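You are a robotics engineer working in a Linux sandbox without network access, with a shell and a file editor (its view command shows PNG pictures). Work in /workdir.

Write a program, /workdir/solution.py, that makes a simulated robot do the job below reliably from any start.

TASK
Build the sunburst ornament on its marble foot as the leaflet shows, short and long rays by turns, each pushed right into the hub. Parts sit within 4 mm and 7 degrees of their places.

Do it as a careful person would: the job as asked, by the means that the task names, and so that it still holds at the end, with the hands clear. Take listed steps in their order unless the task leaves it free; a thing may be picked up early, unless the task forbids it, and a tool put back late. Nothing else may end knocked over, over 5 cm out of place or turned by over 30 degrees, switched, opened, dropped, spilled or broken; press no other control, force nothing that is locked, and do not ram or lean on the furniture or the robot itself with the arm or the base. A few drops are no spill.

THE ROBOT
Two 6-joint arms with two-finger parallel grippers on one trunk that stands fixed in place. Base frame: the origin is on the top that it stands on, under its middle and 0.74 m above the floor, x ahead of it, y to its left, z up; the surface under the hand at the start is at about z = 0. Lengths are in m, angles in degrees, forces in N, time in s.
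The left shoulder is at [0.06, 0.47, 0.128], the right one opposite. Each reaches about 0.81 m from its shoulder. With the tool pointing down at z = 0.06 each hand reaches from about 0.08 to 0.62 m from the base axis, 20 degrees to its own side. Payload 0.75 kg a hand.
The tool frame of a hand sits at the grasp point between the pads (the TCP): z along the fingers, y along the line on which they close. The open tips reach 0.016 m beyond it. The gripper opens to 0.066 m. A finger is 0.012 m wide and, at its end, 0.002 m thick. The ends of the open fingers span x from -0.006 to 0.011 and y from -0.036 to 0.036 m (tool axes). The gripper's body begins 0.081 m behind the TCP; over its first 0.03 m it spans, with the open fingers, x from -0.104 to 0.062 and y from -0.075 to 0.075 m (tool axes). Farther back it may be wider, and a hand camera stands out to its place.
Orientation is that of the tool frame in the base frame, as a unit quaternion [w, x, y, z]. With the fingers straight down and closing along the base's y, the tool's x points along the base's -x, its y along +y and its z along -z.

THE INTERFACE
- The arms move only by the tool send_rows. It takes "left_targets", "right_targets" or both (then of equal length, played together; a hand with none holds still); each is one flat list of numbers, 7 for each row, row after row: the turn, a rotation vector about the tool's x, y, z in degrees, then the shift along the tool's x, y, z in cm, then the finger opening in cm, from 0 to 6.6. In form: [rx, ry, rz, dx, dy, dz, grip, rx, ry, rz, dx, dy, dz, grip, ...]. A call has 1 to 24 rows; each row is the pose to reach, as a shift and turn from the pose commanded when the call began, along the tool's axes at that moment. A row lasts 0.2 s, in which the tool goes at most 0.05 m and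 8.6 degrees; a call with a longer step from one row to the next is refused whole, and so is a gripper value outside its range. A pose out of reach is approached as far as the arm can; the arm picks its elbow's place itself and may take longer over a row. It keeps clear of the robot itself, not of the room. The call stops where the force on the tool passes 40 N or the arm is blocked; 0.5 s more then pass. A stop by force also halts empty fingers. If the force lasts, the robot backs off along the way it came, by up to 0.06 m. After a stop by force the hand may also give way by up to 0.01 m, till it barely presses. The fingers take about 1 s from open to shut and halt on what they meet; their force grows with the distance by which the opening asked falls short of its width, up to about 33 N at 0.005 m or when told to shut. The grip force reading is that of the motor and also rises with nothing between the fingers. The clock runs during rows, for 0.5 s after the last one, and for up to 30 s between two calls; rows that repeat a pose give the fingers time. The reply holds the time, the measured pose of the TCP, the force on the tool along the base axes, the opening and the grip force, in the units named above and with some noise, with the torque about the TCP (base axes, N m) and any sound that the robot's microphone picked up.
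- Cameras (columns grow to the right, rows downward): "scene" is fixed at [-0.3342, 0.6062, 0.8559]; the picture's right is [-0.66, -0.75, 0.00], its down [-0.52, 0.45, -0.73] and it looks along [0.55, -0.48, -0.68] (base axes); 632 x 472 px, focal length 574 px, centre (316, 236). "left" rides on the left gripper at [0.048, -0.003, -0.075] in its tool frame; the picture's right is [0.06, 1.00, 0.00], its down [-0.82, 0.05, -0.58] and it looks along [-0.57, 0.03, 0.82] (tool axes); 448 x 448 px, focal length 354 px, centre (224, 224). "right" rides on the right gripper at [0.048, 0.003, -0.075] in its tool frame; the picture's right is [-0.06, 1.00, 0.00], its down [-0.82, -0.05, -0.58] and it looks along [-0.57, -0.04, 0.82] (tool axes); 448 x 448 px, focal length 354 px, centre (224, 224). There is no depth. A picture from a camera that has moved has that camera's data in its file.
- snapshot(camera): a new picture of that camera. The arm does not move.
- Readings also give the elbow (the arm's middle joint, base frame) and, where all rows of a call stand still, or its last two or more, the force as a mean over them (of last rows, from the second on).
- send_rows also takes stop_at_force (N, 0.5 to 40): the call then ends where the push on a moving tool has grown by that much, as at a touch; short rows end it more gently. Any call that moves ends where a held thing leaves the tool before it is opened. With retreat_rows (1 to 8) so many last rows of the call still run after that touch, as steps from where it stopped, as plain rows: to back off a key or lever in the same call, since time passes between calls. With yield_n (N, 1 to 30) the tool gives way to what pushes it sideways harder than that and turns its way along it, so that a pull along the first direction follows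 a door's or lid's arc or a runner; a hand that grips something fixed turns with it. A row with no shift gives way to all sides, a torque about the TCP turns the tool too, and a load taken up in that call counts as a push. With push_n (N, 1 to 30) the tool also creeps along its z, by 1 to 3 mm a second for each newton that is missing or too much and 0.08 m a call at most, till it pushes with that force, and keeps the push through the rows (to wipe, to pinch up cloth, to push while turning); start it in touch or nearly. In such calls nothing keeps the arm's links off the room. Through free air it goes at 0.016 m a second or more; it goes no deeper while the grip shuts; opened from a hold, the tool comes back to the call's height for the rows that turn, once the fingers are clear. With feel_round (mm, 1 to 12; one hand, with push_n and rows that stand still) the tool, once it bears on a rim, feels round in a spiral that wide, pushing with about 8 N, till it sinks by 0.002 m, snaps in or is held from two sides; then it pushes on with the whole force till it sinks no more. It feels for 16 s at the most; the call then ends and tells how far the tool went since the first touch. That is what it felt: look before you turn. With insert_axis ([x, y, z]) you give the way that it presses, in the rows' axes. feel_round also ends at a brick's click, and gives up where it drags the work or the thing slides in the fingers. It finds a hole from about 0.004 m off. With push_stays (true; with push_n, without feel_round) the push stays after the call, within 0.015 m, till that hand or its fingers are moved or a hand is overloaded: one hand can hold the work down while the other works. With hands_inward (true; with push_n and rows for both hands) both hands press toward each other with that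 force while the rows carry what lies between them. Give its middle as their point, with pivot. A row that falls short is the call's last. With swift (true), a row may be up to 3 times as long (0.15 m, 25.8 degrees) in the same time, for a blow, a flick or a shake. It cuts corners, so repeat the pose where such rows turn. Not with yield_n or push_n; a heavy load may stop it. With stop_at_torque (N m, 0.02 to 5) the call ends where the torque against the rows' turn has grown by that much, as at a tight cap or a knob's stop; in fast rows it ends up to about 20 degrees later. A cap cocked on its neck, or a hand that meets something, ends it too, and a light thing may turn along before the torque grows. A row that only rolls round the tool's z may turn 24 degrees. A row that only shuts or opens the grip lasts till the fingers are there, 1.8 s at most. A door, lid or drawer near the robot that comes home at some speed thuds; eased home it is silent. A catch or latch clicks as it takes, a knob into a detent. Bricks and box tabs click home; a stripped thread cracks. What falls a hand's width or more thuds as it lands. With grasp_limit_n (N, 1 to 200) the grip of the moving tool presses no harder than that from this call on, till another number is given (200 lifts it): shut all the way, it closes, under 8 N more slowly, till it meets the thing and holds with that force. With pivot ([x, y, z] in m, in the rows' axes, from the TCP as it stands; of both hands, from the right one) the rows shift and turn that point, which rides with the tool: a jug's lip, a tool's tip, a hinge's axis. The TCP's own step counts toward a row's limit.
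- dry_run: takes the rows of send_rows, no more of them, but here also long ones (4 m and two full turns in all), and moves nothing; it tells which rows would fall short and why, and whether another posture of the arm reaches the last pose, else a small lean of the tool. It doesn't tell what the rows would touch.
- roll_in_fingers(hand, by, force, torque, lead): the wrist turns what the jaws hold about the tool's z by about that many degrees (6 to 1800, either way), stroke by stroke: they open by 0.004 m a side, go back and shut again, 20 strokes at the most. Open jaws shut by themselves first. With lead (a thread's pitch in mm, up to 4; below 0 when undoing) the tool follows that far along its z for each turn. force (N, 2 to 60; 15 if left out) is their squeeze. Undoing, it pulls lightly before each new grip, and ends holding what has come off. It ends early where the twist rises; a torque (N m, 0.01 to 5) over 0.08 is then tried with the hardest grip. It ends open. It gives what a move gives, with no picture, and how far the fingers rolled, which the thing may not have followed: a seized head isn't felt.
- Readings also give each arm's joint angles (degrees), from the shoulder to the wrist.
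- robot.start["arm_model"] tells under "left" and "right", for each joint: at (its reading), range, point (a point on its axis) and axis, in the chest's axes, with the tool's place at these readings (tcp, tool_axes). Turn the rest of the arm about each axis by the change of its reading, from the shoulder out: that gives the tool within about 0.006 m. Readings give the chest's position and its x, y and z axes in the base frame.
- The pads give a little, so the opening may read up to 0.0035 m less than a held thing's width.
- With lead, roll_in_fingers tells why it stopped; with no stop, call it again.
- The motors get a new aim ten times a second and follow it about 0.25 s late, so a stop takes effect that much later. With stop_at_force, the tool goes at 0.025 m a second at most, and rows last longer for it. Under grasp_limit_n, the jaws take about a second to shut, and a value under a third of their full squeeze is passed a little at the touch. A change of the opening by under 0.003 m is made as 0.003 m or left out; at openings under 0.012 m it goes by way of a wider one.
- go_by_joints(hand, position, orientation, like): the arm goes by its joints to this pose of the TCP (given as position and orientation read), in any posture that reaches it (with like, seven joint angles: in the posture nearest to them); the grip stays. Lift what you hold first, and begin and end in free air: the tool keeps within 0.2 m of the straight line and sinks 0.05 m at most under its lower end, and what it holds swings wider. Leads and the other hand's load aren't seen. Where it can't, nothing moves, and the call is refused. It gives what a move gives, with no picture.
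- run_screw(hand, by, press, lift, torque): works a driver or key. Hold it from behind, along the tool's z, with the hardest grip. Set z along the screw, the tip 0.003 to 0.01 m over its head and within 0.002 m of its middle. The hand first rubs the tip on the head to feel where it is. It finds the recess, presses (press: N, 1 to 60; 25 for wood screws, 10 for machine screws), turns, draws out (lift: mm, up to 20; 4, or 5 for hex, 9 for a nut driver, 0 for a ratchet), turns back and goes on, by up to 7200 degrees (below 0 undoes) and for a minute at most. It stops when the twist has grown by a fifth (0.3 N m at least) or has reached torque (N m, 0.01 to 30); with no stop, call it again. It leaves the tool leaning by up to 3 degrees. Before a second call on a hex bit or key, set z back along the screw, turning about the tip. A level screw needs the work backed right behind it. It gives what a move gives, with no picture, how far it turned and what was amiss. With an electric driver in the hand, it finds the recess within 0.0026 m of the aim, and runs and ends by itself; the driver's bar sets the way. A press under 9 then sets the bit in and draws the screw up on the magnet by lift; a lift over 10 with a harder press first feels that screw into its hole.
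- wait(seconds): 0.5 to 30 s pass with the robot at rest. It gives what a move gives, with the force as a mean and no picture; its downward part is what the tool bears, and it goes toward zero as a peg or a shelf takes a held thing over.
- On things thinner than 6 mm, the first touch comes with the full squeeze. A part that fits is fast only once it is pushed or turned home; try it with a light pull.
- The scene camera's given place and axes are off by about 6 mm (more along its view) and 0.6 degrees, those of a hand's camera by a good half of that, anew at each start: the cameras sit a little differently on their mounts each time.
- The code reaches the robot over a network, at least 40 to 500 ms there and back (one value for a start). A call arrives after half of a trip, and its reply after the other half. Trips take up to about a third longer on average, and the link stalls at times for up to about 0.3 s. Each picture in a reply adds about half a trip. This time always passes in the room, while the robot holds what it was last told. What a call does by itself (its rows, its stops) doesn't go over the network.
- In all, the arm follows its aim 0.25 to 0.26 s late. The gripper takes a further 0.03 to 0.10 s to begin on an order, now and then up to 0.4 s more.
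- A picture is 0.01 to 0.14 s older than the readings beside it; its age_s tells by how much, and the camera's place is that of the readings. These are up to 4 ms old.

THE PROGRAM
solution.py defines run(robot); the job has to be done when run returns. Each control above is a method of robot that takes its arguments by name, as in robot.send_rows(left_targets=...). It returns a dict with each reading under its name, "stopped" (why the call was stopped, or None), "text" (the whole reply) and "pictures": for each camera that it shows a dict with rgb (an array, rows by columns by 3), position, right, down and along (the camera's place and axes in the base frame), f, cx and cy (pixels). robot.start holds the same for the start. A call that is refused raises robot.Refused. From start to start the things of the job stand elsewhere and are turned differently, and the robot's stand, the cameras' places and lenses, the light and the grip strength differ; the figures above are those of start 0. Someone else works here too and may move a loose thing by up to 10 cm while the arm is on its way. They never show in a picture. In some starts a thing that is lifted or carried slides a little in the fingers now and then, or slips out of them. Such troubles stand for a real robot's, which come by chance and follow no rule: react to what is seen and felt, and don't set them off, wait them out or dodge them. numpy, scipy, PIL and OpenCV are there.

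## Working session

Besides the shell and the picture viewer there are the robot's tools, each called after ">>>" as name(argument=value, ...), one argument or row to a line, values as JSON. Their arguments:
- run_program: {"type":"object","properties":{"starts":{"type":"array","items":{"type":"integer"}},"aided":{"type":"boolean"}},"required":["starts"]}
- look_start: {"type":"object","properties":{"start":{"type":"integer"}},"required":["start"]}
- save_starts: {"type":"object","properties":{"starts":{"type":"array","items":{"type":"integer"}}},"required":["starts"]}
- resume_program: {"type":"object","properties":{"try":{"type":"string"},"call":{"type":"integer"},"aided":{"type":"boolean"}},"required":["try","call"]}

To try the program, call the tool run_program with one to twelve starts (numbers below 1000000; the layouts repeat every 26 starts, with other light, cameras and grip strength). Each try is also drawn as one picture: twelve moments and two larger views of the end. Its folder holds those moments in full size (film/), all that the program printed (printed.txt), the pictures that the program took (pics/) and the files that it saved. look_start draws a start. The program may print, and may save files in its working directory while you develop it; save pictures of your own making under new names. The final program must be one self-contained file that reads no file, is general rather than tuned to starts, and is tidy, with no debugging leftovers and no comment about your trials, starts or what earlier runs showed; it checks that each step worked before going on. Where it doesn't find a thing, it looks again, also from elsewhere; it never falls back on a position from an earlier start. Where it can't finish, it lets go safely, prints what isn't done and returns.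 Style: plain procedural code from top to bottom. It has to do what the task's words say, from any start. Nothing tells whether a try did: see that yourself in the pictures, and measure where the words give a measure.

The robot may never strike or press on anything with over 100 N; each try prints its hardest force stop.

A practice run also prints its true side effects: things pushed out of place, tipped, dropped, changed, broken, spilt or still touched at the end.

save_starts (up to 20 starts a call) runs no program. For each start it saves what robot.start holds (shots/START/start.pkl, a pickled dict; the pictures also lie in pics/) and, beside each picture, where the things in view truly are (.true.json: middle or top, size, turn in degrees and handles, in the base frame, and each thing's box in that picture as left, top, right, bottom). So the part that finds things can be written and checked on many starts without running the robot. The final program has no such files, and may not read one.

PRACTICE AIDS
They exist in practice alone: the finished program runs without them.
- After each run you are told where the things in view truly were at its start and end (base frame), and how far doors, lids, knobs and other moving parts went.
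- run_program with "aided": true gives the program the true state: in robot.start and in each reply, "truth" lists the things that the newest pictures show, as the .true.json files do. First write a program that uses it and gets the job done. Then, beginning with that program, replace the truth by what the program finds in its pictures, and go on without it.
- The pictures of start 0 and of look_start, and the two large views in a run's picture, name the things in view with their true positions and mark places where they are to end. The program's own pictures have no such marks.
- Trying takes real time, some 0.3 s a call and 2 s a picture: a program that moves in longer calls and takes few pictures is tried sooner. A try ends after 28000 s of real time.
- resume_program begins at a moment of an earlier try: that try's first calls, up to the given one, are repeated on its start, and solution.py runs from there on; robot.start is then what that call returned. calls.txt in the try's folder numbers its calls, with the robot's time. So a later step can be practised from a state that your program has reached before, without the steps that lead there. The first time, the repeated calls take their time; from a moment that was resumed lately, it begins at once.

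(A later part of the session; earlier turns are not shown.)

```bash
cd /workdir; cat src/p3_motion.py
```

```text
# ---------------------------------------------------------------- planning

JOINT_WEIGHTS = np.array([1.2, 1.2, 1.0, 0.6, 0.7, 0.45])
LINK_BALLS = [(k, balls_along(start, end, radius)) for k, start, end, radius in LINKS]
LINK_BALLS[0] = (1, LINK_BALLS[0][1][4:])
FAR = 0.04
MAY_STAND = {"leaflet": solid(corners([0.29, -0.1, 0], [0.7, 0.8, 0.28])),  # kept clear till these are found
             **{name: solid(corners([-0.1, -0.4, 0], [0.5, 0.4, 0.14])) for name in ("foot", *BLOCKS)}}


def load_of(hand):
    return next(iter(borne_by(hand)), None)


def obstacles(hand, leave_out=(), other_arm=True):
    """The bodies that this arm has to keep off."""
    held = [hand] if other_arm else HANDS
    names = [name for name in found_things() if name not in leave_out and parents[name] not in held
             and not (name in lost and kind_of(name) in PARTS)]
    unknown = [body for name, body in MAY_STAND.items() if name not in poses]
    return FIXTURES + unknown + thing_bodies(names) + (arm_bodies(OTHER[hand]) if other_arm else [])


def gaps(centres, radii, bodies):
    """For each set of balls, its least distance from the bodies, FAR at most."""
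    points, sizes = np.ascontiguousarray(centres.reshape(-1, 3).T), np.tile(radii, len(centres))
    least, squares = np.full(len(sizes), FAR), (points ** 2).sum(0)
    for planes, centre, extent in bodies:
        near = np.flatnonzero(squares - 2 * centre @ points < (extent + FAR + radii.max()) ** 2 - centre @ centre)
        least[near] = np.minimum(least[near], (planes[:, :3] @ points[:, near] + planes[:, 3:]).max(0) - sizes[near])
    return least.reshape(len(centres), len(radii)).min(1)


def clearance(hand, q, bodies, opening, load=None):
    """How far the arm, at each of these postures, keeps from the bodies and from itself."""
    frames = link_poses(poses[hand + " base"], q)
    balls = hand_balls(opening)
    if load:
        part = BALLS[kind_of(load)]
        balls = np.vstack([balls, np.column_stack([carry(poses[load], part[:, :3]), part[:, 3]])])
    parts = [(6, balls)] + LINK_BALLS
    centres = np.concatenate([carry(frames[k], rows[:, :3]) for k, rows in parts], 1)
    least = gaps(centres, np.concatenate([rows[:, 3] for _, rows in parts]), bodies)
    outer = balls[(balls[:, 2] > -0.135) & (balls[:, 3] > 0.01)]
    for k, start, end, radius in LINKS[:2]:
        centres = carry(inverse(frames[k]) @ frames[6], outer[:, :3])
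        least = np.minimum(least, 4 * gaps(centres, outer[:, 3], [rod(start, 0.85 * np.array(end), radius - 0.003)]))
    return least


def slack(hand, q):
    """How far the nearest joint is from its end."""
    read = q - arms[hand].error
    return np.minimum(read - JOINT_LOW[hand], JOINT_HIGH[hand] - read).min(-1)


def postures(hand, tools):
    return joint_angles(poses[hand + " base"], tools)


def slide(tools, way, distances):
    """Each tool pose shifted along its way by each of the distances."""
    return shift(np.asarray(way)[..., None, :] * np.asarray(distances)[:, None]) @ tools[..., None, :, :]


def gap_costs(gap):
    return np.where(gap > 0.8 * MM, 6 * np.exp(-np.abs(gap) / 0.005) + 8 * np.exp(-np.abs(gap) / 0.0013), np.inf)


def stroke_costs(hand, strokes, bodies, opening, costs=0.0, within=np.inf):
    """Adds to the costs of rows of postures as they near obstacles, joint ends or a straight wrist.

    Rows that are unfit, or can't come within so much of the cheapest, cost infinitely much.
    """
    room = slack(hand, strokes).min(1)
    smooth = np.abs(np.diff(strokes, axis=1)).max((1, 2), initial=0) < 0.8
    straight = np.exp((17 * DEG - strokes[..., 4].min(1)) / (7 * DEG))
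    costs = np.where((room > 0) & smooth, costs + 4 * np.exp(-np.abs(room) / 0.04) + straight, np.inf)
    order, totals = np.argsort(costs)[:np.isfinite(costs).sum()], np.full(len(strokes), np.inf)
    for first in range(0, len(order), 100):
        batch = order[first:first + 100]
        if costs[batch[0]] > totals.min() + within:
            break
        gap = clearance(hand, strokes[batch].reshape(-1, 6), bodies, opening).reshape(len(batch), -1).min(1)
        totals[batch] = costs[batch] + gap_costs(gap)
    return totals


def travel(first, second):
    return np.linalg.norm((first - second) * JOINT_WEIGHTS, axis=-1)


def route(hand, goal):
    """Postures that lead from the present one to the goal through free air, or None."""
    bodies, opening, load = obstacles(hand), arms[hand].opening, load_of(hand)
    ends = np.array([joints(hand), goal])
    end_gaps = clearance(hand, ends, bodies, opening, load)

    def free(q):
        from_ends = travel(q[:, None], ends)
        needed = np.minimum((end_gaps - 0.002 - 0.25 * np.abs(end_gaps) + 0.03 * from_ends).min(1), 0.02)
        return clearance(hand, q, bodies, opening, load) > needed

    def passable(first, second):
        return free(np.linspace(first, second, 3 + int(travel(first, second) / 0.03))).all()

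    if passable(*ends):
        return ends[1:]
    tools = tool_at(hand, ends)
    ways = [np.broadcast_to(Z, (2, 3)), -tools[:, :3, 2], unit(Z + X - tools[:, :3, 2])]
    nodes = np.vstack([postures(hand, slide(tools, way, [0.04, 0.08, 0.14])).reshape(-1, 6) for way in ways])
    nodes = np.vstack([nodes[slack(hand, nodes) > 0], HOME[hand]])
    mixes = rng.random((250, 1))
    drawn = mixes * rng.choice(nodes, 250) + (1 - mixes) * rng.choice(nodes, 250)
    drawn += rng.normal(size=(250, 6)) * rng.uniform(0.03, 0.3, (250, 1)) / JOINT_WEIGHTS
    nodes = np.vstack([nodes, drawn[slack(hand, drawn) > 0]])
    nodes = np.vstack([ends, nodes[free(nodes)][:90]])
    lengths = travel(nodes[:, None], nodes) + 0.15
    for _ in range(200):
        reached, before = dijkstra(lengths, indices=0, return_predecessors=True)
        if np.isinf(reached[1]):
            return None
        path = [1]
        while path[0]:
            path.insert(0, before[path[0]])
        blocked = [(a, b) for a, b in zip(path, path[1:]) if not passable(nodes[a], nodes[b])]
        if not blocked:
            return nodes[path[1:]]
        for a, b in blocked:
            lengths[a, b] = lengths[b, a] = 0
    return None


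def way_up(hand):
    """Postures that lift the hand above everything on the bench, leaning it as the reach demands."""
    tool = where(hand)
    rise = max(0.33 - tool[2, 3], 0.01) * (Z - 0.1 * X)
    axis = unit(np.cross(tool[:3, 3] - SHOULDER[hand][:3, 3], Z))
    shares = np.linspace(0.25, 1, 4)[:, None]
    leans = np.arange(0, 60, 5)[:, None, None] * DEG * shares * axis
    tools = from_twist(np.concatenate([leans, 0 * leans], -1).reshape(-1, 6)).reshape(-1, 4, 4, 4) @ tool
    tools[..., :3, 3] = tool[:3, 3] + shares * rise
    paths = postures(hand, tools)
    return paths[np.argmax(np.isfinite(paths).all((1, 2)) & (slack(hand, paths[:, -1]) > 0))]


def looking_from(hand, eyes, target, up):
    """Tool poses whose camera is at the eyes, sees the target and has `up` toward the picture's top."""
    cameras = aimed(eyes, target - eyes, np.cross(target - eyes, up)) @ turn(0, -8 * DEG)
    return cameras @ inverse(poses[hand + " camera"])


HOME = {hand: joint_angles(SHOULDER[hand], shift([0.27, 0.42 * SIDE[hand], 0.34]) @ turn(1, np.pi)) for hand in HANDS}


# ---------------------------------------------------------------- moving
# An arm's goal is the posture that it should read; its aim is what it is told, so that it gets there
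# against friction and weight.

TRAIL = np.array([[-0.14, -3.85, -0.88, -0.2, -0.2, -0.17],  # of falling angles; the shoulder's per metre of reach
                  [0.14, -0.3, 0, 0.2, 0.2, 0.17]]) * DEG  # of rising angles


def hear(reply):
    """Takes the readings from a reply; the tool's pose refines the coarser joint angles."""
    for hand, arm in arms.items():
        q = np.radians(reply[hand + "_joint angles"])[[0, 1, 3, 4, 5, 6]]
        q[[0, 3, 5]] *= -SIDE[hand]
        pose = shift(reply[hand + "_position"])
        pose[:3, :3] = Rotation.from_quat(np.roll(reply[hand + "_orientation"], -1)).as_matrix()
        trust = 0.0006 / np.array([0.0008] * 3 + [0.00012] * 3)
        rows = trust[:, None] * joint_twists(SHOULDER[hand], q)
        misfit = trust * to_twist(inverse(link_poses(SHOULDER[hand], q)[6]) @ pose)
        arm.read = q + np.linalg.solve(rows.T @ rows + np.eye(6), rows.T @ misfit)
        arm.opening = max(reply[hand + "_gripper_width"], 0)
        arm.angles = reply[hand + "_joint angles"]


def begin(robot):
    hear(robot.start)
    for hand, arm in arms.items():
        arm.aim = arm.goal = arm.read
        arm.grip, arm.rising, arm.trim = WIDE_OPEN, np.ones(6, int), np.zeros((2, 6))
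        note(hand + " base", None, SHOULDER[hand], 0)
        note(hand + " camera", hand, CAMERA[hand], 0)
    doubt_arms()


def reset_aim(robot, hand):
    """Aims the arm at its present pose: rows count from its aim, which is unknown at first and after a stop."""
    arm = arms[hand]
    arm.aim = arm.goal = arm.read
    tool = link_poses(SHOULDER[hand], arm.read)[6]
    orientation = np.roll(Rotation.from_matrix(tool[:3, :3]).as_quat(), 1)
    with suppress(robot.Refused):
        hear(robot.go_by_joints(hand=hand, position=tool[:3, 3].tolist(), orientation=orientation.tolist(),
                                like=list(arm.angles)))


def trailing(hand, q):
    """How far the joints stay behind their aim on their present ways."""
    arm, frames = arms[hand], link_poses(SHOULDER[hand], q)
    reach = np.linalg.norm(((frames[4] + frames[6]) / 2 - SHOULDER[hand])[:2, 3])
    return (TRAIL * [1, reach, 1, 1, 1, 1] + arm.trim)[arm.rising, range(6)]


def small_steps(hand, start, path, pace):
    """Fills in postures along a path, so that no row is longer than the pace allows.

    A stretched arm goes more slowly, for its friction then reads as a large force.
    """
    steps = []
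    for first, second in zip([start, *path], path):
        between = np.linspace(first, second, 21)
        tools = link_poses(SHOULDER[hand], between)[6]
        twists = to_twist(inverse(tools[:-1]) @ tools[1:])
        sizes = np.maximum(np.linalg.norm(twists[:, :3], axis=1) / (7 * DEG), np.linalg.norm(twists[:, 3:], axis=1) / 0.04)
        sizes /= np.minimum(pace, np.maximum((between[1:, 2] / DEG - 28) / 50, 0.25))
        rows = np.append(0, np.cumsum(sizes + 1e-9))
        shares = np.interp(np.linspace(0, rows[-1], 2 + int(rows[-1]))[1:], rows, np.linspace(0, 1, 21))
        steps += list(first + np.outer(shares, second - first))
    return np.array(steps)


def as_rows(hand, aims):
    tools = link_poses(SHOULDER[hand], np.vstack([arms[hand].aim, aims]))[6]
    twists = to_twist(inverse(tools[0]) @ tools[1:]) * np.repeat([1 / DEG, 100], 3)
    for before, twist in zip(twists, twists[1:]):
        if np.linalg.norm(twist[:3] - before[:3]) > 180:
            twist[:3] -= 360 * unit(twist[:3])
    return {hand + "_targets": np.column_stack([twists, np.full(len(aims), 100 * arms[hand].grip)]).ravel().tolist()}


def allowed(robot, hand, path):
    """Asks the robot whether it can follow these postures."""
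    steps = small_steps(hand, arms[hand].goal, path - arms[hand].error, 1)
    steps = steps[np.unique(np.linspace(0, len(steps) - 1, 24).round().astype(int))]
    try:
        return "fall short" not in robot.dry_run(**as_rows(hand, steps))["text"]
    except robot.Refused:
        return False


def send(robot, hand, aims):
    arm = arms[hand]
    try:
        reply = robot.send_rows(**as_rows(hand, aims))
    except robot.Refused as refusal:
        reset_aim(robot, hand)
        raise Failed(f"the {hand} arm's move was refused: {refusal}") from refusal
    hear(reply)
    arm.aim = aims[-1]
    if reply["stopped"] or "out of reach" in reply["text"]:
        reset_aim(robot, hand)
        raise Failed(f"the {hand} arm stopped: {reply['stopped'] or 'out of reach'}")


def follow(robot, hand, path, pace=1.0):
    """Sends the arm through these postures and lets it settle."""
    if not np.isfinite(path).all():
        raise Failed(f"the {hand} arm doesn't reach that far")
    arm, aims = arms[hand], []
    for goal in small_steps(hand, arm.goal, path - arm.error, pace):
        arm.rising = np.where(np.abs(goal - arm.goal) > 0.02 * DEG, goal > arm.goal, arm.rising)
        arm.goal = goal
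        aims.append(goal + trailing(hand, goal))
    aims = small_steps(hand, arm.aim, aims + aims[-1:], 1.15)
    for part in np.array_split(aims, 1 + (len(aims) - 1) // 24):
        send(robot, hand, part)


def move_straight(robot, hand, offset, pace=0.4):
    """Shifts the tool from its goal along a straight line, as far as the joints allow."""
    tool, length = tool_at(hand, arms[hand].goal + arms[hand].error), np.linalg.norm(offset)
    path = postures(hand, slide(tool, unit(offset), np.linspace(0, length, 2 + int(length / 0.008))[1:]))
    within = np.logical_and.accumulate(slack(hand, path) > -0.3 * DEG)
    if within.any():
        follow(robot, hand, path[within], pace)


def set_grip(robot, hand, opening):
    arms[hand].grip = min(opening, WIDE_OPEN)
    send(robot, hand, np.tile(arms[hand].aim, (3, 1)))


def take_route(robot, hand, path):
    follow(robot, hand, np.repeat(path, 2, axis=0)[:-1])


def at_home(hand):
    return travel(joints(hand), HOME[hand]) < 0.1


def park(robot, hand):
    if not at_home(hand):
        path = route(hand, HOME[hand])
        if path is None:
            raise Failed(f"the {hand} arm finds no way back")
        take_route(robot, hand, path)


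def go(robot, hand, strokes, costs, opening=None):
    """Moves to the start of the cheapest stroke that can be reached, and tells which that is.

    Empty fingers take the given opening: before the move if it is narrower, else after it.
    """
    other, tried = OTHER[hand], []
    if opening and opening < arms[hand].grip:
        set_grip(robot, hand, opening)
    for k in np.argsort(costs)[:np.isfinite(costs).sum()]:
        if any(travel(strokes[k, 0], earlier) < 0.25 for earlier in tried):
            continue
        tried.append(strokes[k, 0])
        crowded = len(tried) > 2 or clearance(hand, strokes[k], arm_bodies(other), WIDE_OPEN).min() < 0.015
        if crowded and not load_of(other):
            park(robot, other)
        path = route(hand, strokes[k, 0])
        if path is not None and allowed(robot, hand, np.vstack([path, strokes[k]])):
            take_route(robot, hand, path)
            if opening and opening > arms[hand].grip:
                set_grip(robot, hand, opening)
            return k
        if len(tried) == 8:
            break
    raise Failed(f"the {hand} arm finds no way there")


def snapshot(robot, hand):
    picture = picture_from(hand, robot.snapshot(camera=hand)["pictures"][hand])
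    picture.stance = {each: (arm.read, arm.opening) for each, arm in arms.items()}
    return picture


def move_to_view(robot, hand, points, far, liking, leave_out=(), keep_off=()):
    """Brings a camera to where it sees the points from about this far, if it can before the bare bench.

    liking gives a cost for each direction from the points to the camera.
    """
    middle, count = points.mean(0), 3000
    ways = unit(rng.normal(size=(count, 3)))
    ways[:, 2] = np.abs(ways[:, 2])
    distances = far * rng.uniform(0.85, 1.4, count)
    eyes = middle + distances[:, None] * ways
    q = postures(hand, looking_from(hand, eyes, middle, rng.normal(size=(count, 3))))
    costs = liking(ways) + 3 * np.abs(distances / far - 1) + 0.4 * travel(q, joints(hand))
    costs[~(slack(hand, q) > 2 * DEG)] = np.inf
    costs[np.argsort(costs)[150:]] = np.inf
    opening = None if load_of(hand) else WIDE_OPEN
    chosen = np.flatnonzero(np.isfinite(costs))
    gap = clearance(hand, q[chosen], obstacles(hand) + list(keep_off), opening or arms[hand].opening, load_of(hand))
    costs[chosen] += np.where(gap > 0.015, np.exp(-np.abs(gap) / 0.015), np.inf)
    bodies = in_the_way(hand, leave_out)
    for k in np.flatnonzero(np.isfinite(costs)):
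        costs[k] += 6 * hidden(eyes[k], points, bodies, 3 * MM).mean()
        costs[k] += hidden(eyes[k], points + 0.5 * unit(points - eyes[k]), bodies, 5 * MM).mean()
    go(robot, hand, q[:, None], costs, opening)


def creep_up(robot, hand, tool, way, point, within):
    """Comes to a tool pose along a way, till a point (tool axes) is on that line.

    On the last stretch every joint turns as it will when the tool goes on, so that its friction is
    taken up. What is still missing then trims the aims, and the stretch is repeated.
    """
    arm = arms[hand]
    goal, before = postures(hand, slide(tool, way, [0, -0.008]))
    if not slack(hand, goal) > -0.3 * DEG:
        raise Failed(f"the {hand} arm doesn't reach that far")
    before = goal - np.sign(goal - before) * np.maximum(np.abs(goal - before), 0.35 * DEG)
    for _ in range(4):
        follow(robot, hand, np.linspace(before, goal, 4)[[0, 0, 1, 2, 3]], 0.3)
        arm.trim[arm.rising, range(6)] += 0.55 * np.clip(goal - joints(hand), -0.5 * DEG, 0.5 * DEG)
        miss = (carry(tool, point[None]) - carry(where(hand), point[None]))[0]
        if np.linalg.norm(miss - way * (miss @ way)) < within and abs(miss @ way) < within + MM:
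            break
```

```bash
cd /workdir; sed -n 1,340p src/p4_task.py
```

```text
# ---------------------------------------------------------------- looking over the bench

BENCH = np.array([[x, y, 0] for x in np.arange(-0.1, 0.51, 0.025) for y in np.arange(-0.55, 0.56, 0.025)])


def from_direction(way, weight):
    return lambda ways: weight * np.linalg.norm(ways - unit(np.array(way, float)), axis=1)


def look(robot, hands, focus):
    """Takes a picture with each of these hands, and tells which things any of them showed."""
    return take_in([snapshot(robot, hand) for hand in hands], [each for name in focus for each in bearers(name)])


def survey(robot):
    """Finds the things on the bench from above, and with that the errors of both arms."""
    for hand in HANDS:
        reset_aim(robot, hand)
        with suppress(Failed):
            follow(robot, hand, way_up(hand))
    views = [("left", (0.15, 0.22, 0), (0.1, 0.1, 1), 0.42), ("left", (0.14, 0.05, 0), (0.5, 0.5, 1), 0.4),
             ("left", (0.36, 0.3, 0.05), (-0.35, -0.35, 1), 0.55), ("left", (0.08, 0.18, 0), (0.7, 0, 1), 0.4),
             ("right", (0.15, -0.22, 0), (0.1, -0.1, 1), 0.42), ("right", (0.14, 0, 0), (0.5, -0.5, 1), 0.4),
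             ("right", (0.2, -0.1, 0), (-0.1, -0.7, 1), 0.35)]
    pictures = []
    for hand, target, way, far in views:
        with suppress(Failed):
            park(robot, OTHER[hand])
            move_to_view(robot, hand, np.array([target], float), far, from_direction(way, 6), THINGS)
            pictures.append(snapshot(robot, hand))
            take_in(pictures[-1:])
    # A second pass over the same pictures starts from good guesses and so fits more of them.
    stance = {hand: (arm.read, arm.opening) for hand, arm in arms.items()}
    doubt_arms()
    for name in found_things():
        doubt_afresh(name, spread(0.05, 3, 8, 0.1) if parents[name] is None else spread(1.5, 1.5, 0.6, 0.3))
    for picture in pictures:
        for hand, arm in arms.items():
            arm.read, arm.opening = picture.stance[hand]
        take_in([picture])
    for hand, arm in arms.items():
        arm.read, arm.opening = stance[hand]


def search(robot, name):
    """Looks for a thing from one place after another, first near where it was last."""
    last = where(name)[:3, 3] * [1, 1, 0] if name in poses else (0.4 * X + 0.3 * Y if name == "leaflet" else 0.15 * X)
    hope = np.exp(-np.linalg.norm(BENCH - last, axis=1) / 0.1)
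    near = np.linalg.norm(BENCH[:, None] - BENCH, axis=2) < 0.08
    for _ in range(14):
        spots = near[(near @ hope).argmax()]
        points = BENCH[spots & (hope > 0.3 * hope[spots].max())]
        hope[spots] *= 0.3
        way, far = ((-0.35, -0.35, 1), 0.55) if name == "leaflet" else (Z + 0.3 * rng.normal(size=3), 0.32)
        for hand in sorted(HANDS, key=lambda each: 0.3 * bool(load_of(each)) - SIDE[each] * points[:, 1].mean()):
            with suppress(Failed):
                park(robot, OTHER[hand])
                move_to_view(robot, hand, points, far, from_direction(way, 3))
                picture = snapshot(robot, hand)
                take_in([picture])
                hope[tints_at(picture, unexplained(picture, name), BENCH) != UNSEEN] *= 0.25
                break
        if not missing(name):
            return
    raise Failed(f"the {kind_of(name)} is nowhere to be seen")


def find(robot, name):
    """Searches for a thing, or for what bears it, if that is missing."""
    if name not in poses and name in SLOTS:
        name = SLOTS[name].bearer
    for each in reversed(bearers(name)):
        if missing(each):
            search(robot, each)


def lose(name):
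    hand_over(name, None)
    lost.add(name)


def drop(name):
    lose(name)
    fallen.update({name} & BEADS.keys())


def confirm(robot, name):
    """Makes sure from nearby that a thing is where it is believed; else it, or what bears it, is lost."""
    root = bearers(name)[-1]
    for _ in range(3):
        if missing(name):
            break
        middle = middle_of(name)[None]
        for hand in sorted(HANDS, key=lambda each: bool(load_of(each)) - SIDE[each] * middle[0, 1]):
            with suppress(Failed):
                move_to_view(robot, hand, middle, 0.22, from_direction(Z + 0.6 * rng.normal(size=3), 2), [name])
                break
        seen = look(robot, [hand], [name])
        if name in seen:
            return
    else:
        if parents[name] not in HANDS:
            lose(name if root in seen else root)
    raise Failed(f"the {kind_of(name)} is not where it was")


# ---------------------------------------------------------------- choosing grips

PASSING_COST = 3.5  # of passing a part to the other hand
AWKWARD = 9  # a grip that costs more is worth some trouble to avoid


def symmetries(kind, step=12):
    """The turns after which a part is as good as before."""
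    spins = turn(2, np.arange(0, 360, 180 if kind == "hub" else step) * DEG)
    return np.concatenate([spins, spins @ turn(0, np.pi)]) if kind in BEADS else spins


def grips_from(kind, rows):
    """Tool poses in a part's axes, each with all its symmetries, and their costs.

    A row gives x and z of the pads on the part, how far out on the fingers that is, roll, lean and cost.
    """
    x, z, out, roll, lean, costs = np.array(rows, float).T
    tools = (shift(np.outer(x, X) * MM + np.outer(z, Z) * MM) @ turn(0, roll * DEG) @ turn(1, lean * DEG + np.pi)
             @ shift(-PAD_X * X - np.outer(out, Z) * MM))
    return SimpleNamespace(tools=(symmetries(kind) @ tools[:, None]).reshape(-1, 4, 4),
                           costs=np.repeat(costs, len(symmetries(kind))), opening=width_of(kind) + 0.016)


def grips_on(kind):
    """The grips for carrying a part; the deep ones hold best."""
    if kind in BEADS:
        return grips_from(kind, [(0, 0, out, roll, lean, cost + (lean / 80) ** 2 + abs(roll) / 10)
                                 for out, cost in ((4, 0), (9, 0.7), (12.5, 2.5))
                                 for lean in range(-90, 91, 6) for roll in (-12, 0, 12)])
    if kind == "hub":
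        spots = (0, 10), (0, 22), (0, 30), (-14, 26), (14, 26), (-25, 15), (25, 15)
        return grips_from(kind, [(x, z, 9, 0, lean, (lean / 110) ** 2 + (z - 10) / 12 + abs(x) / 14)
                                 for x, z in spots for lean in range(-90, 91, 5)])
    top = RAY_LENGTH[kind] / MM
    rows = [(0, top - below, out, 0, lean, cost + min(((lean + 15) / 55) ** 2, 1.5))
            for below, out, cost in ((16, 2, 0), (14, 8, 0.8), (10, 8, 2), (15, 12.5, 2.5))
            for lean in range(-120, 121, 10)]
    rows += [(0, z, 6, 0, side * lean, 1.5) for z in ((37,) if top < 100 else (50, 68))
             for lean in range(70 if z < 40 else 60, 121, 10) for side in (-1, 1)]
    return grips_from(kind, rows)


def backed_off(tools, distances):
    return slide(tools, -tools[..., :3, 2], distances)


def fitting_strokes(hand, name, seat, tools):
    """Strokes that fit a part held at these tool poses (part axes) and leave it, and their costs."""
    tools, axis = place_of(seat) @ tools, place_of(seat)[:3, 2]
    strokes = postures(hand, np.concatenate([slide(tools, axis, [seat.depth + 0.02, seat.depth / 2, -0.003]),
                                             backed_off(tools, [0.035])], 1))
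    return strokes, stroke_costs(hand, strokes, obstacles(hand, [name], False), width_of(seat.kind) + 0.02)


def grips_for(hand, name, seat):
    """The grips on a part, with what it costs to fit it so or else to pass it on."""
    grips, count = grips_on(seat.kind), len(symmetries(seat.kind))
    fitting = fitting_strokes(hand, name, seat, grips.tools)[1].reshape(-1, count).min(1)
    grips.costs += np.repeat(np.minimum(fitting, PASSING_COST + 3 * (fitting.min() < np.inf)), count)
    return grips


def way_out(name):
    """The shift that frees a part from what bears it."""
    if parents[name] in (None, *HANDS):
        return 0.015 * Z * (parents[name] is None)
    return 0.028 * where(name)[:3, 2]


def plan_grip(hand, name, grips, way):
    """Strokes that take a part with each grip and then shift it this way, and their costs."""
    there = where(name) @ grips.tools
    strokes = postures(hand, np.concatenate([backed_off(there, [0.04, 0.018, 0]), slide(there, way, [1])], 1))
    bodies = obstacles(hand, [], parents[name] == OTHER[hand])
    costs = stroke_costs(hand, strokes, bodies, grips.opening, grips.costs, 2.5)
    return SimpleNamespace(hand=hand, name=name, grips=grips, strokes=strokes, costs=costs, best=costs.min())


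def best_plan(names, grips):
    """The easiest way to take one of these parts, given each hand's grips."""
    return min((plan_grip(hand, name, grips[hand], way_out(name)) for name in names for hand in HANDS),
               key=lambda plan: plan.best)


# ---------------------------------------------------------------- taking parts

def gripping(hand):
    return arms[hand].grip == 0 and arms[hand].opening > 1.5 * MM


def check_grip(hand):
    if not gripping(hand):
        raise Failed(f"the {kind_of(load_of(hand))} has slipped out")


def let_go(robot, hand):
    """Opens the fingers as widely as there is room, so that they drag nothing along, and backs off."""
    stroke, bodies = postures(hand, backed_off(where(hand), [0, 0.02])), obstacles(hand)
    set_grip(robot, hand, max(arms[hand].opening + np.array([0.012, 0.018, 0.024, 0.03]), key=lambda opening: min(
        clearance(hand, stroke, bodies, opening).min(), 0.005) + 0.05 * opening))
    move_straight(robot, hand, -0.04 * where(hand)[:3, 2])


def close_on(robot, hand, name, grips, way):
    """Brings the open fingers round a part, watching it, and shuts them."""
    plan = plan_grip(hand, name, grips, way)
    for _ in range(4):
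        nearness = np.nan_to_num(0.2 * travel(plan.strokes[:, 0], joints(hand)))
        k = go(robot, hand, plan.strokes, plan.costs + nearness, grips.opening)
        before = where(name)
        seen = name in look(robot, [hand], [name])
        if not seen:
            confirm(robot, name)
        plan, change = plan_grip(hand, name, grips, way), to_twist(inverse(before) @ where(name))
        if seen and np.isfinite(plan.costs[k]) and np.linalg.norm(change * np.repeat([0.04, 1], 3)) < 0.008:
            break
    else:
        raise Failed(f"the {kind_of(name)} can't be approached")
    for _ in range(2):
        tool = where(name) @ grips.tools[k]
        creep_up(robot, hand, tool, tool[:3, 2], PAD, 1.3 * MM)
        look(robot, [hand], [name])
        if missing(name) or np.linalg.norm((where(name) @ grips.tools[k] - tool)[:3, 3]) < 1.5 * MM:
            break
    set_grip(robot, hand, 0)
    if missing(name) or not gripping(hand) or arms[hand].opening > grips.opening - 0.013:
        set_grip(robot, hand, grips.opening)
        move_straight(robot, hand, -0.04 * where(hand)[:3, 2])
        confirm(robot, name)
        raise Failed(f"the fingers missed the {kind_of(name)}")


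def take_over(hand, name):
    hand_over(name, hand)
    doubt_more(name, spread(1.5, 1.5, 1, 0.3))
    unsettle(name)


def pick(robot, hand, name, grips):
    """Takes a part out of its holder or off the bench."""
    close_on(robot, hand, name, grips, way_out(name))
    way, bearer = way_out(name), parents[name]
    take_over(hand, name)
    if bearer:
        unsettle(bearer, 0.3)
    move_straight(robot, hand, way + 0.005 * unit(way), 0.2)
    check_grip(hand)
    look(robot, [hand], [name])
    # A part that has slid down between the fingers may still be in its slot.
    for slot in berths(name):
        offset = offset_from(slot, name)[0]
        if np.linalg.norm(offset[:2]) < 0.01 and offset[2] < slot.depth + 0.008:
            move_straight(robot, hand, (slot.depth + 0.012 - offset[2]) * unit(way), 0.2)


def hold_out(robot, giver, name, grips):
    """Brings a held part to where the other hand can take it, and rules out grips that meet these fingers."""
    taker, tools = OTHER[giver], poses[name] @ grips.tools
    bodies = hand_bodies(np.eye(4), arms[giver].opening) + hand_bodies(shift(-0.02 * Z), arms[giver].opening + 0.014)
    balls = np.vstack([hand_balls(grips.opening), hand_balls(arms[giver].opening)])
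    grips.costs += gap_costs(gaps(carry(tools, balls[:, :3]), balls[:, 3], bodies) - 2 * MM)
    count = 60000
    choice = rng.choice(np.argsort(grips.costs)[:60], count)
    parts = shift(rng.uniform([0.18, -0.15, 0.12], [0.34, 0.15, 0.3], (count, 3)))
    parts[:, :3, :3] = Rotation.from_quat(rng.normal(size=(count, 4))).as_matrix()
    giving = postures(giver, backed_off(parts @ inverse(poses[name]), [0, 0.04]))
    taking = postures(taker, backed_off(parts @ inverse(poses[name]) @ tools[choice], [0.04, 0]))
    room = np.minimum(slack(giver, giving), slack(taker, taking)).min(1)
    costs = grips.costs[choice] + 0.4 * travel(giving[:, 0], joints(giver)) + 0.4 * travel(taking[:, 0], HOME[taker])
    costs = np.where(room > 10 * DEG, costs + 5 * parts[:, 2, 3], np.inf)
    costs[np.argsort(costs)[60:]] = np.inf
    around = {hand: obstacles(hand, [name], False) for hand in HANDS}
    for k in np.flatnonzero(np.isfinite(costs)):
        gap = min(clearance(giver, giving[k], around[giver], grips.opening, name).min(),
                  clearance(taker, taking[k], around[taker], grips.opening).min(),
                  clearance(taker, taking[k], arm_bodies(giver, giving[k, 0])[:len(LINKS)], grips.opening).min())
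        costs[k] += gap_costs(gap - 0.012)
    go(robot, giver, giving, costs)


def pass_on(robot, giver, name, seat):
    """Passes a part to the other hand in mid-air."""
    taker = OTHER[giver]
    grips = grips_for(taker, name, seat)
    hold_out(robot, giver, name, grips)
    check_grip(giver)
    unsettle(name, 0.3)
    look(robot, [giver], [name])
    close_on(robot, taker, name, grips, 0 * Z)
    take_over(taker, name)
    let_go(robot, giver)
    check_grip(taker)
    look(robot, [giver, taker], [name])


def put_down(robot, hand, name):
    """Lays a held part on a free spot of the bench."""
    count, balls = 20000, BALLS[kind_of(name)]
    parts = shift(rng.uniform([0.15, -0.35, 0], [0.4, 0.35, 0], (count, 3)))
    parts[:, :3, :3] = Rotation.from_quat(rng.normal(size=(count, 4))).as_matrix()
    parts[:, 2, 3] = 2 * MM - (carry(parts, balls[:, :3])[..., 2] - balls[:, 3]).min(1)
    tools, centres = parts @ inverse(poses[name]), carry(parts, balls[:, :3])
    strokes = postures(hand, np.concatenate([slide(tools, Z, [0.03, 0]), backed_off(tools, [0.04])], 1))
    around = obstacles(hand, [], False)
    costs = 100 * centres[..., 2].mean(1) + 100 * (FAR - gaps(centres, balls[:, 3], around[1:]))
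    costs += 8 * (1 - np.abs(parts[:, 2, 2])) * (name in BEADS)
    k = go(robot, hand, strokes, stroke_costs(hand, strokes, around, arms[hand].opening + 0.014, costs, 1))
    follow(robot, hand, strokes[k, 1:2], 0.3)
    drop(name)
    let_go(robot, hand)


# ---------------------------------------------------------------- making room
# A holder is dragged by a part that stands in it. The hub is keyed to its holder, so fingers that shut
# on it askew turn both; the ray holder trails behind its middle ray.

HANDLES = {"hub": "hub holder", "long ray 1": "ray holder"}
LEFT_ASIDE = 0.035  # a holder that ends farther than this from where it stood is put back


def plan_drag(handle, offset, skew=0.0):
    """The easiest way to drag a holder by this offset; it ends turned by half the skew."""
    holder, plans = HANDLES[handle], []
    stages = np.array([shift(share * offset) @ where(holder) @ turn(2, skew * (1 - share / 2)) for share in (0.3, 0.65, 1)])
    others = [holder, *borne_by(holder)]
    room = gaps(carry(stages, BALLS[holder][:, :3]), BALLS[holder][:, 3], obstacles("left", others, False))
    for hand in HANDS:
        grips = grips_on("hub") if handle == "hub" else grips_from(
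            "long ray", [(0, z, 6, 0, lean, (z - 33) / 8) for z in (33, 39, 45) for lean in range(-100, 101, 10) if abs(lean) > 45])
        tools = stages @ poses[handle] @ grips.tools[:, None]
        strokes = postures(hand, np.concatenate([tools, backed_off(tools[:, -1], [0.04])], 1))
```

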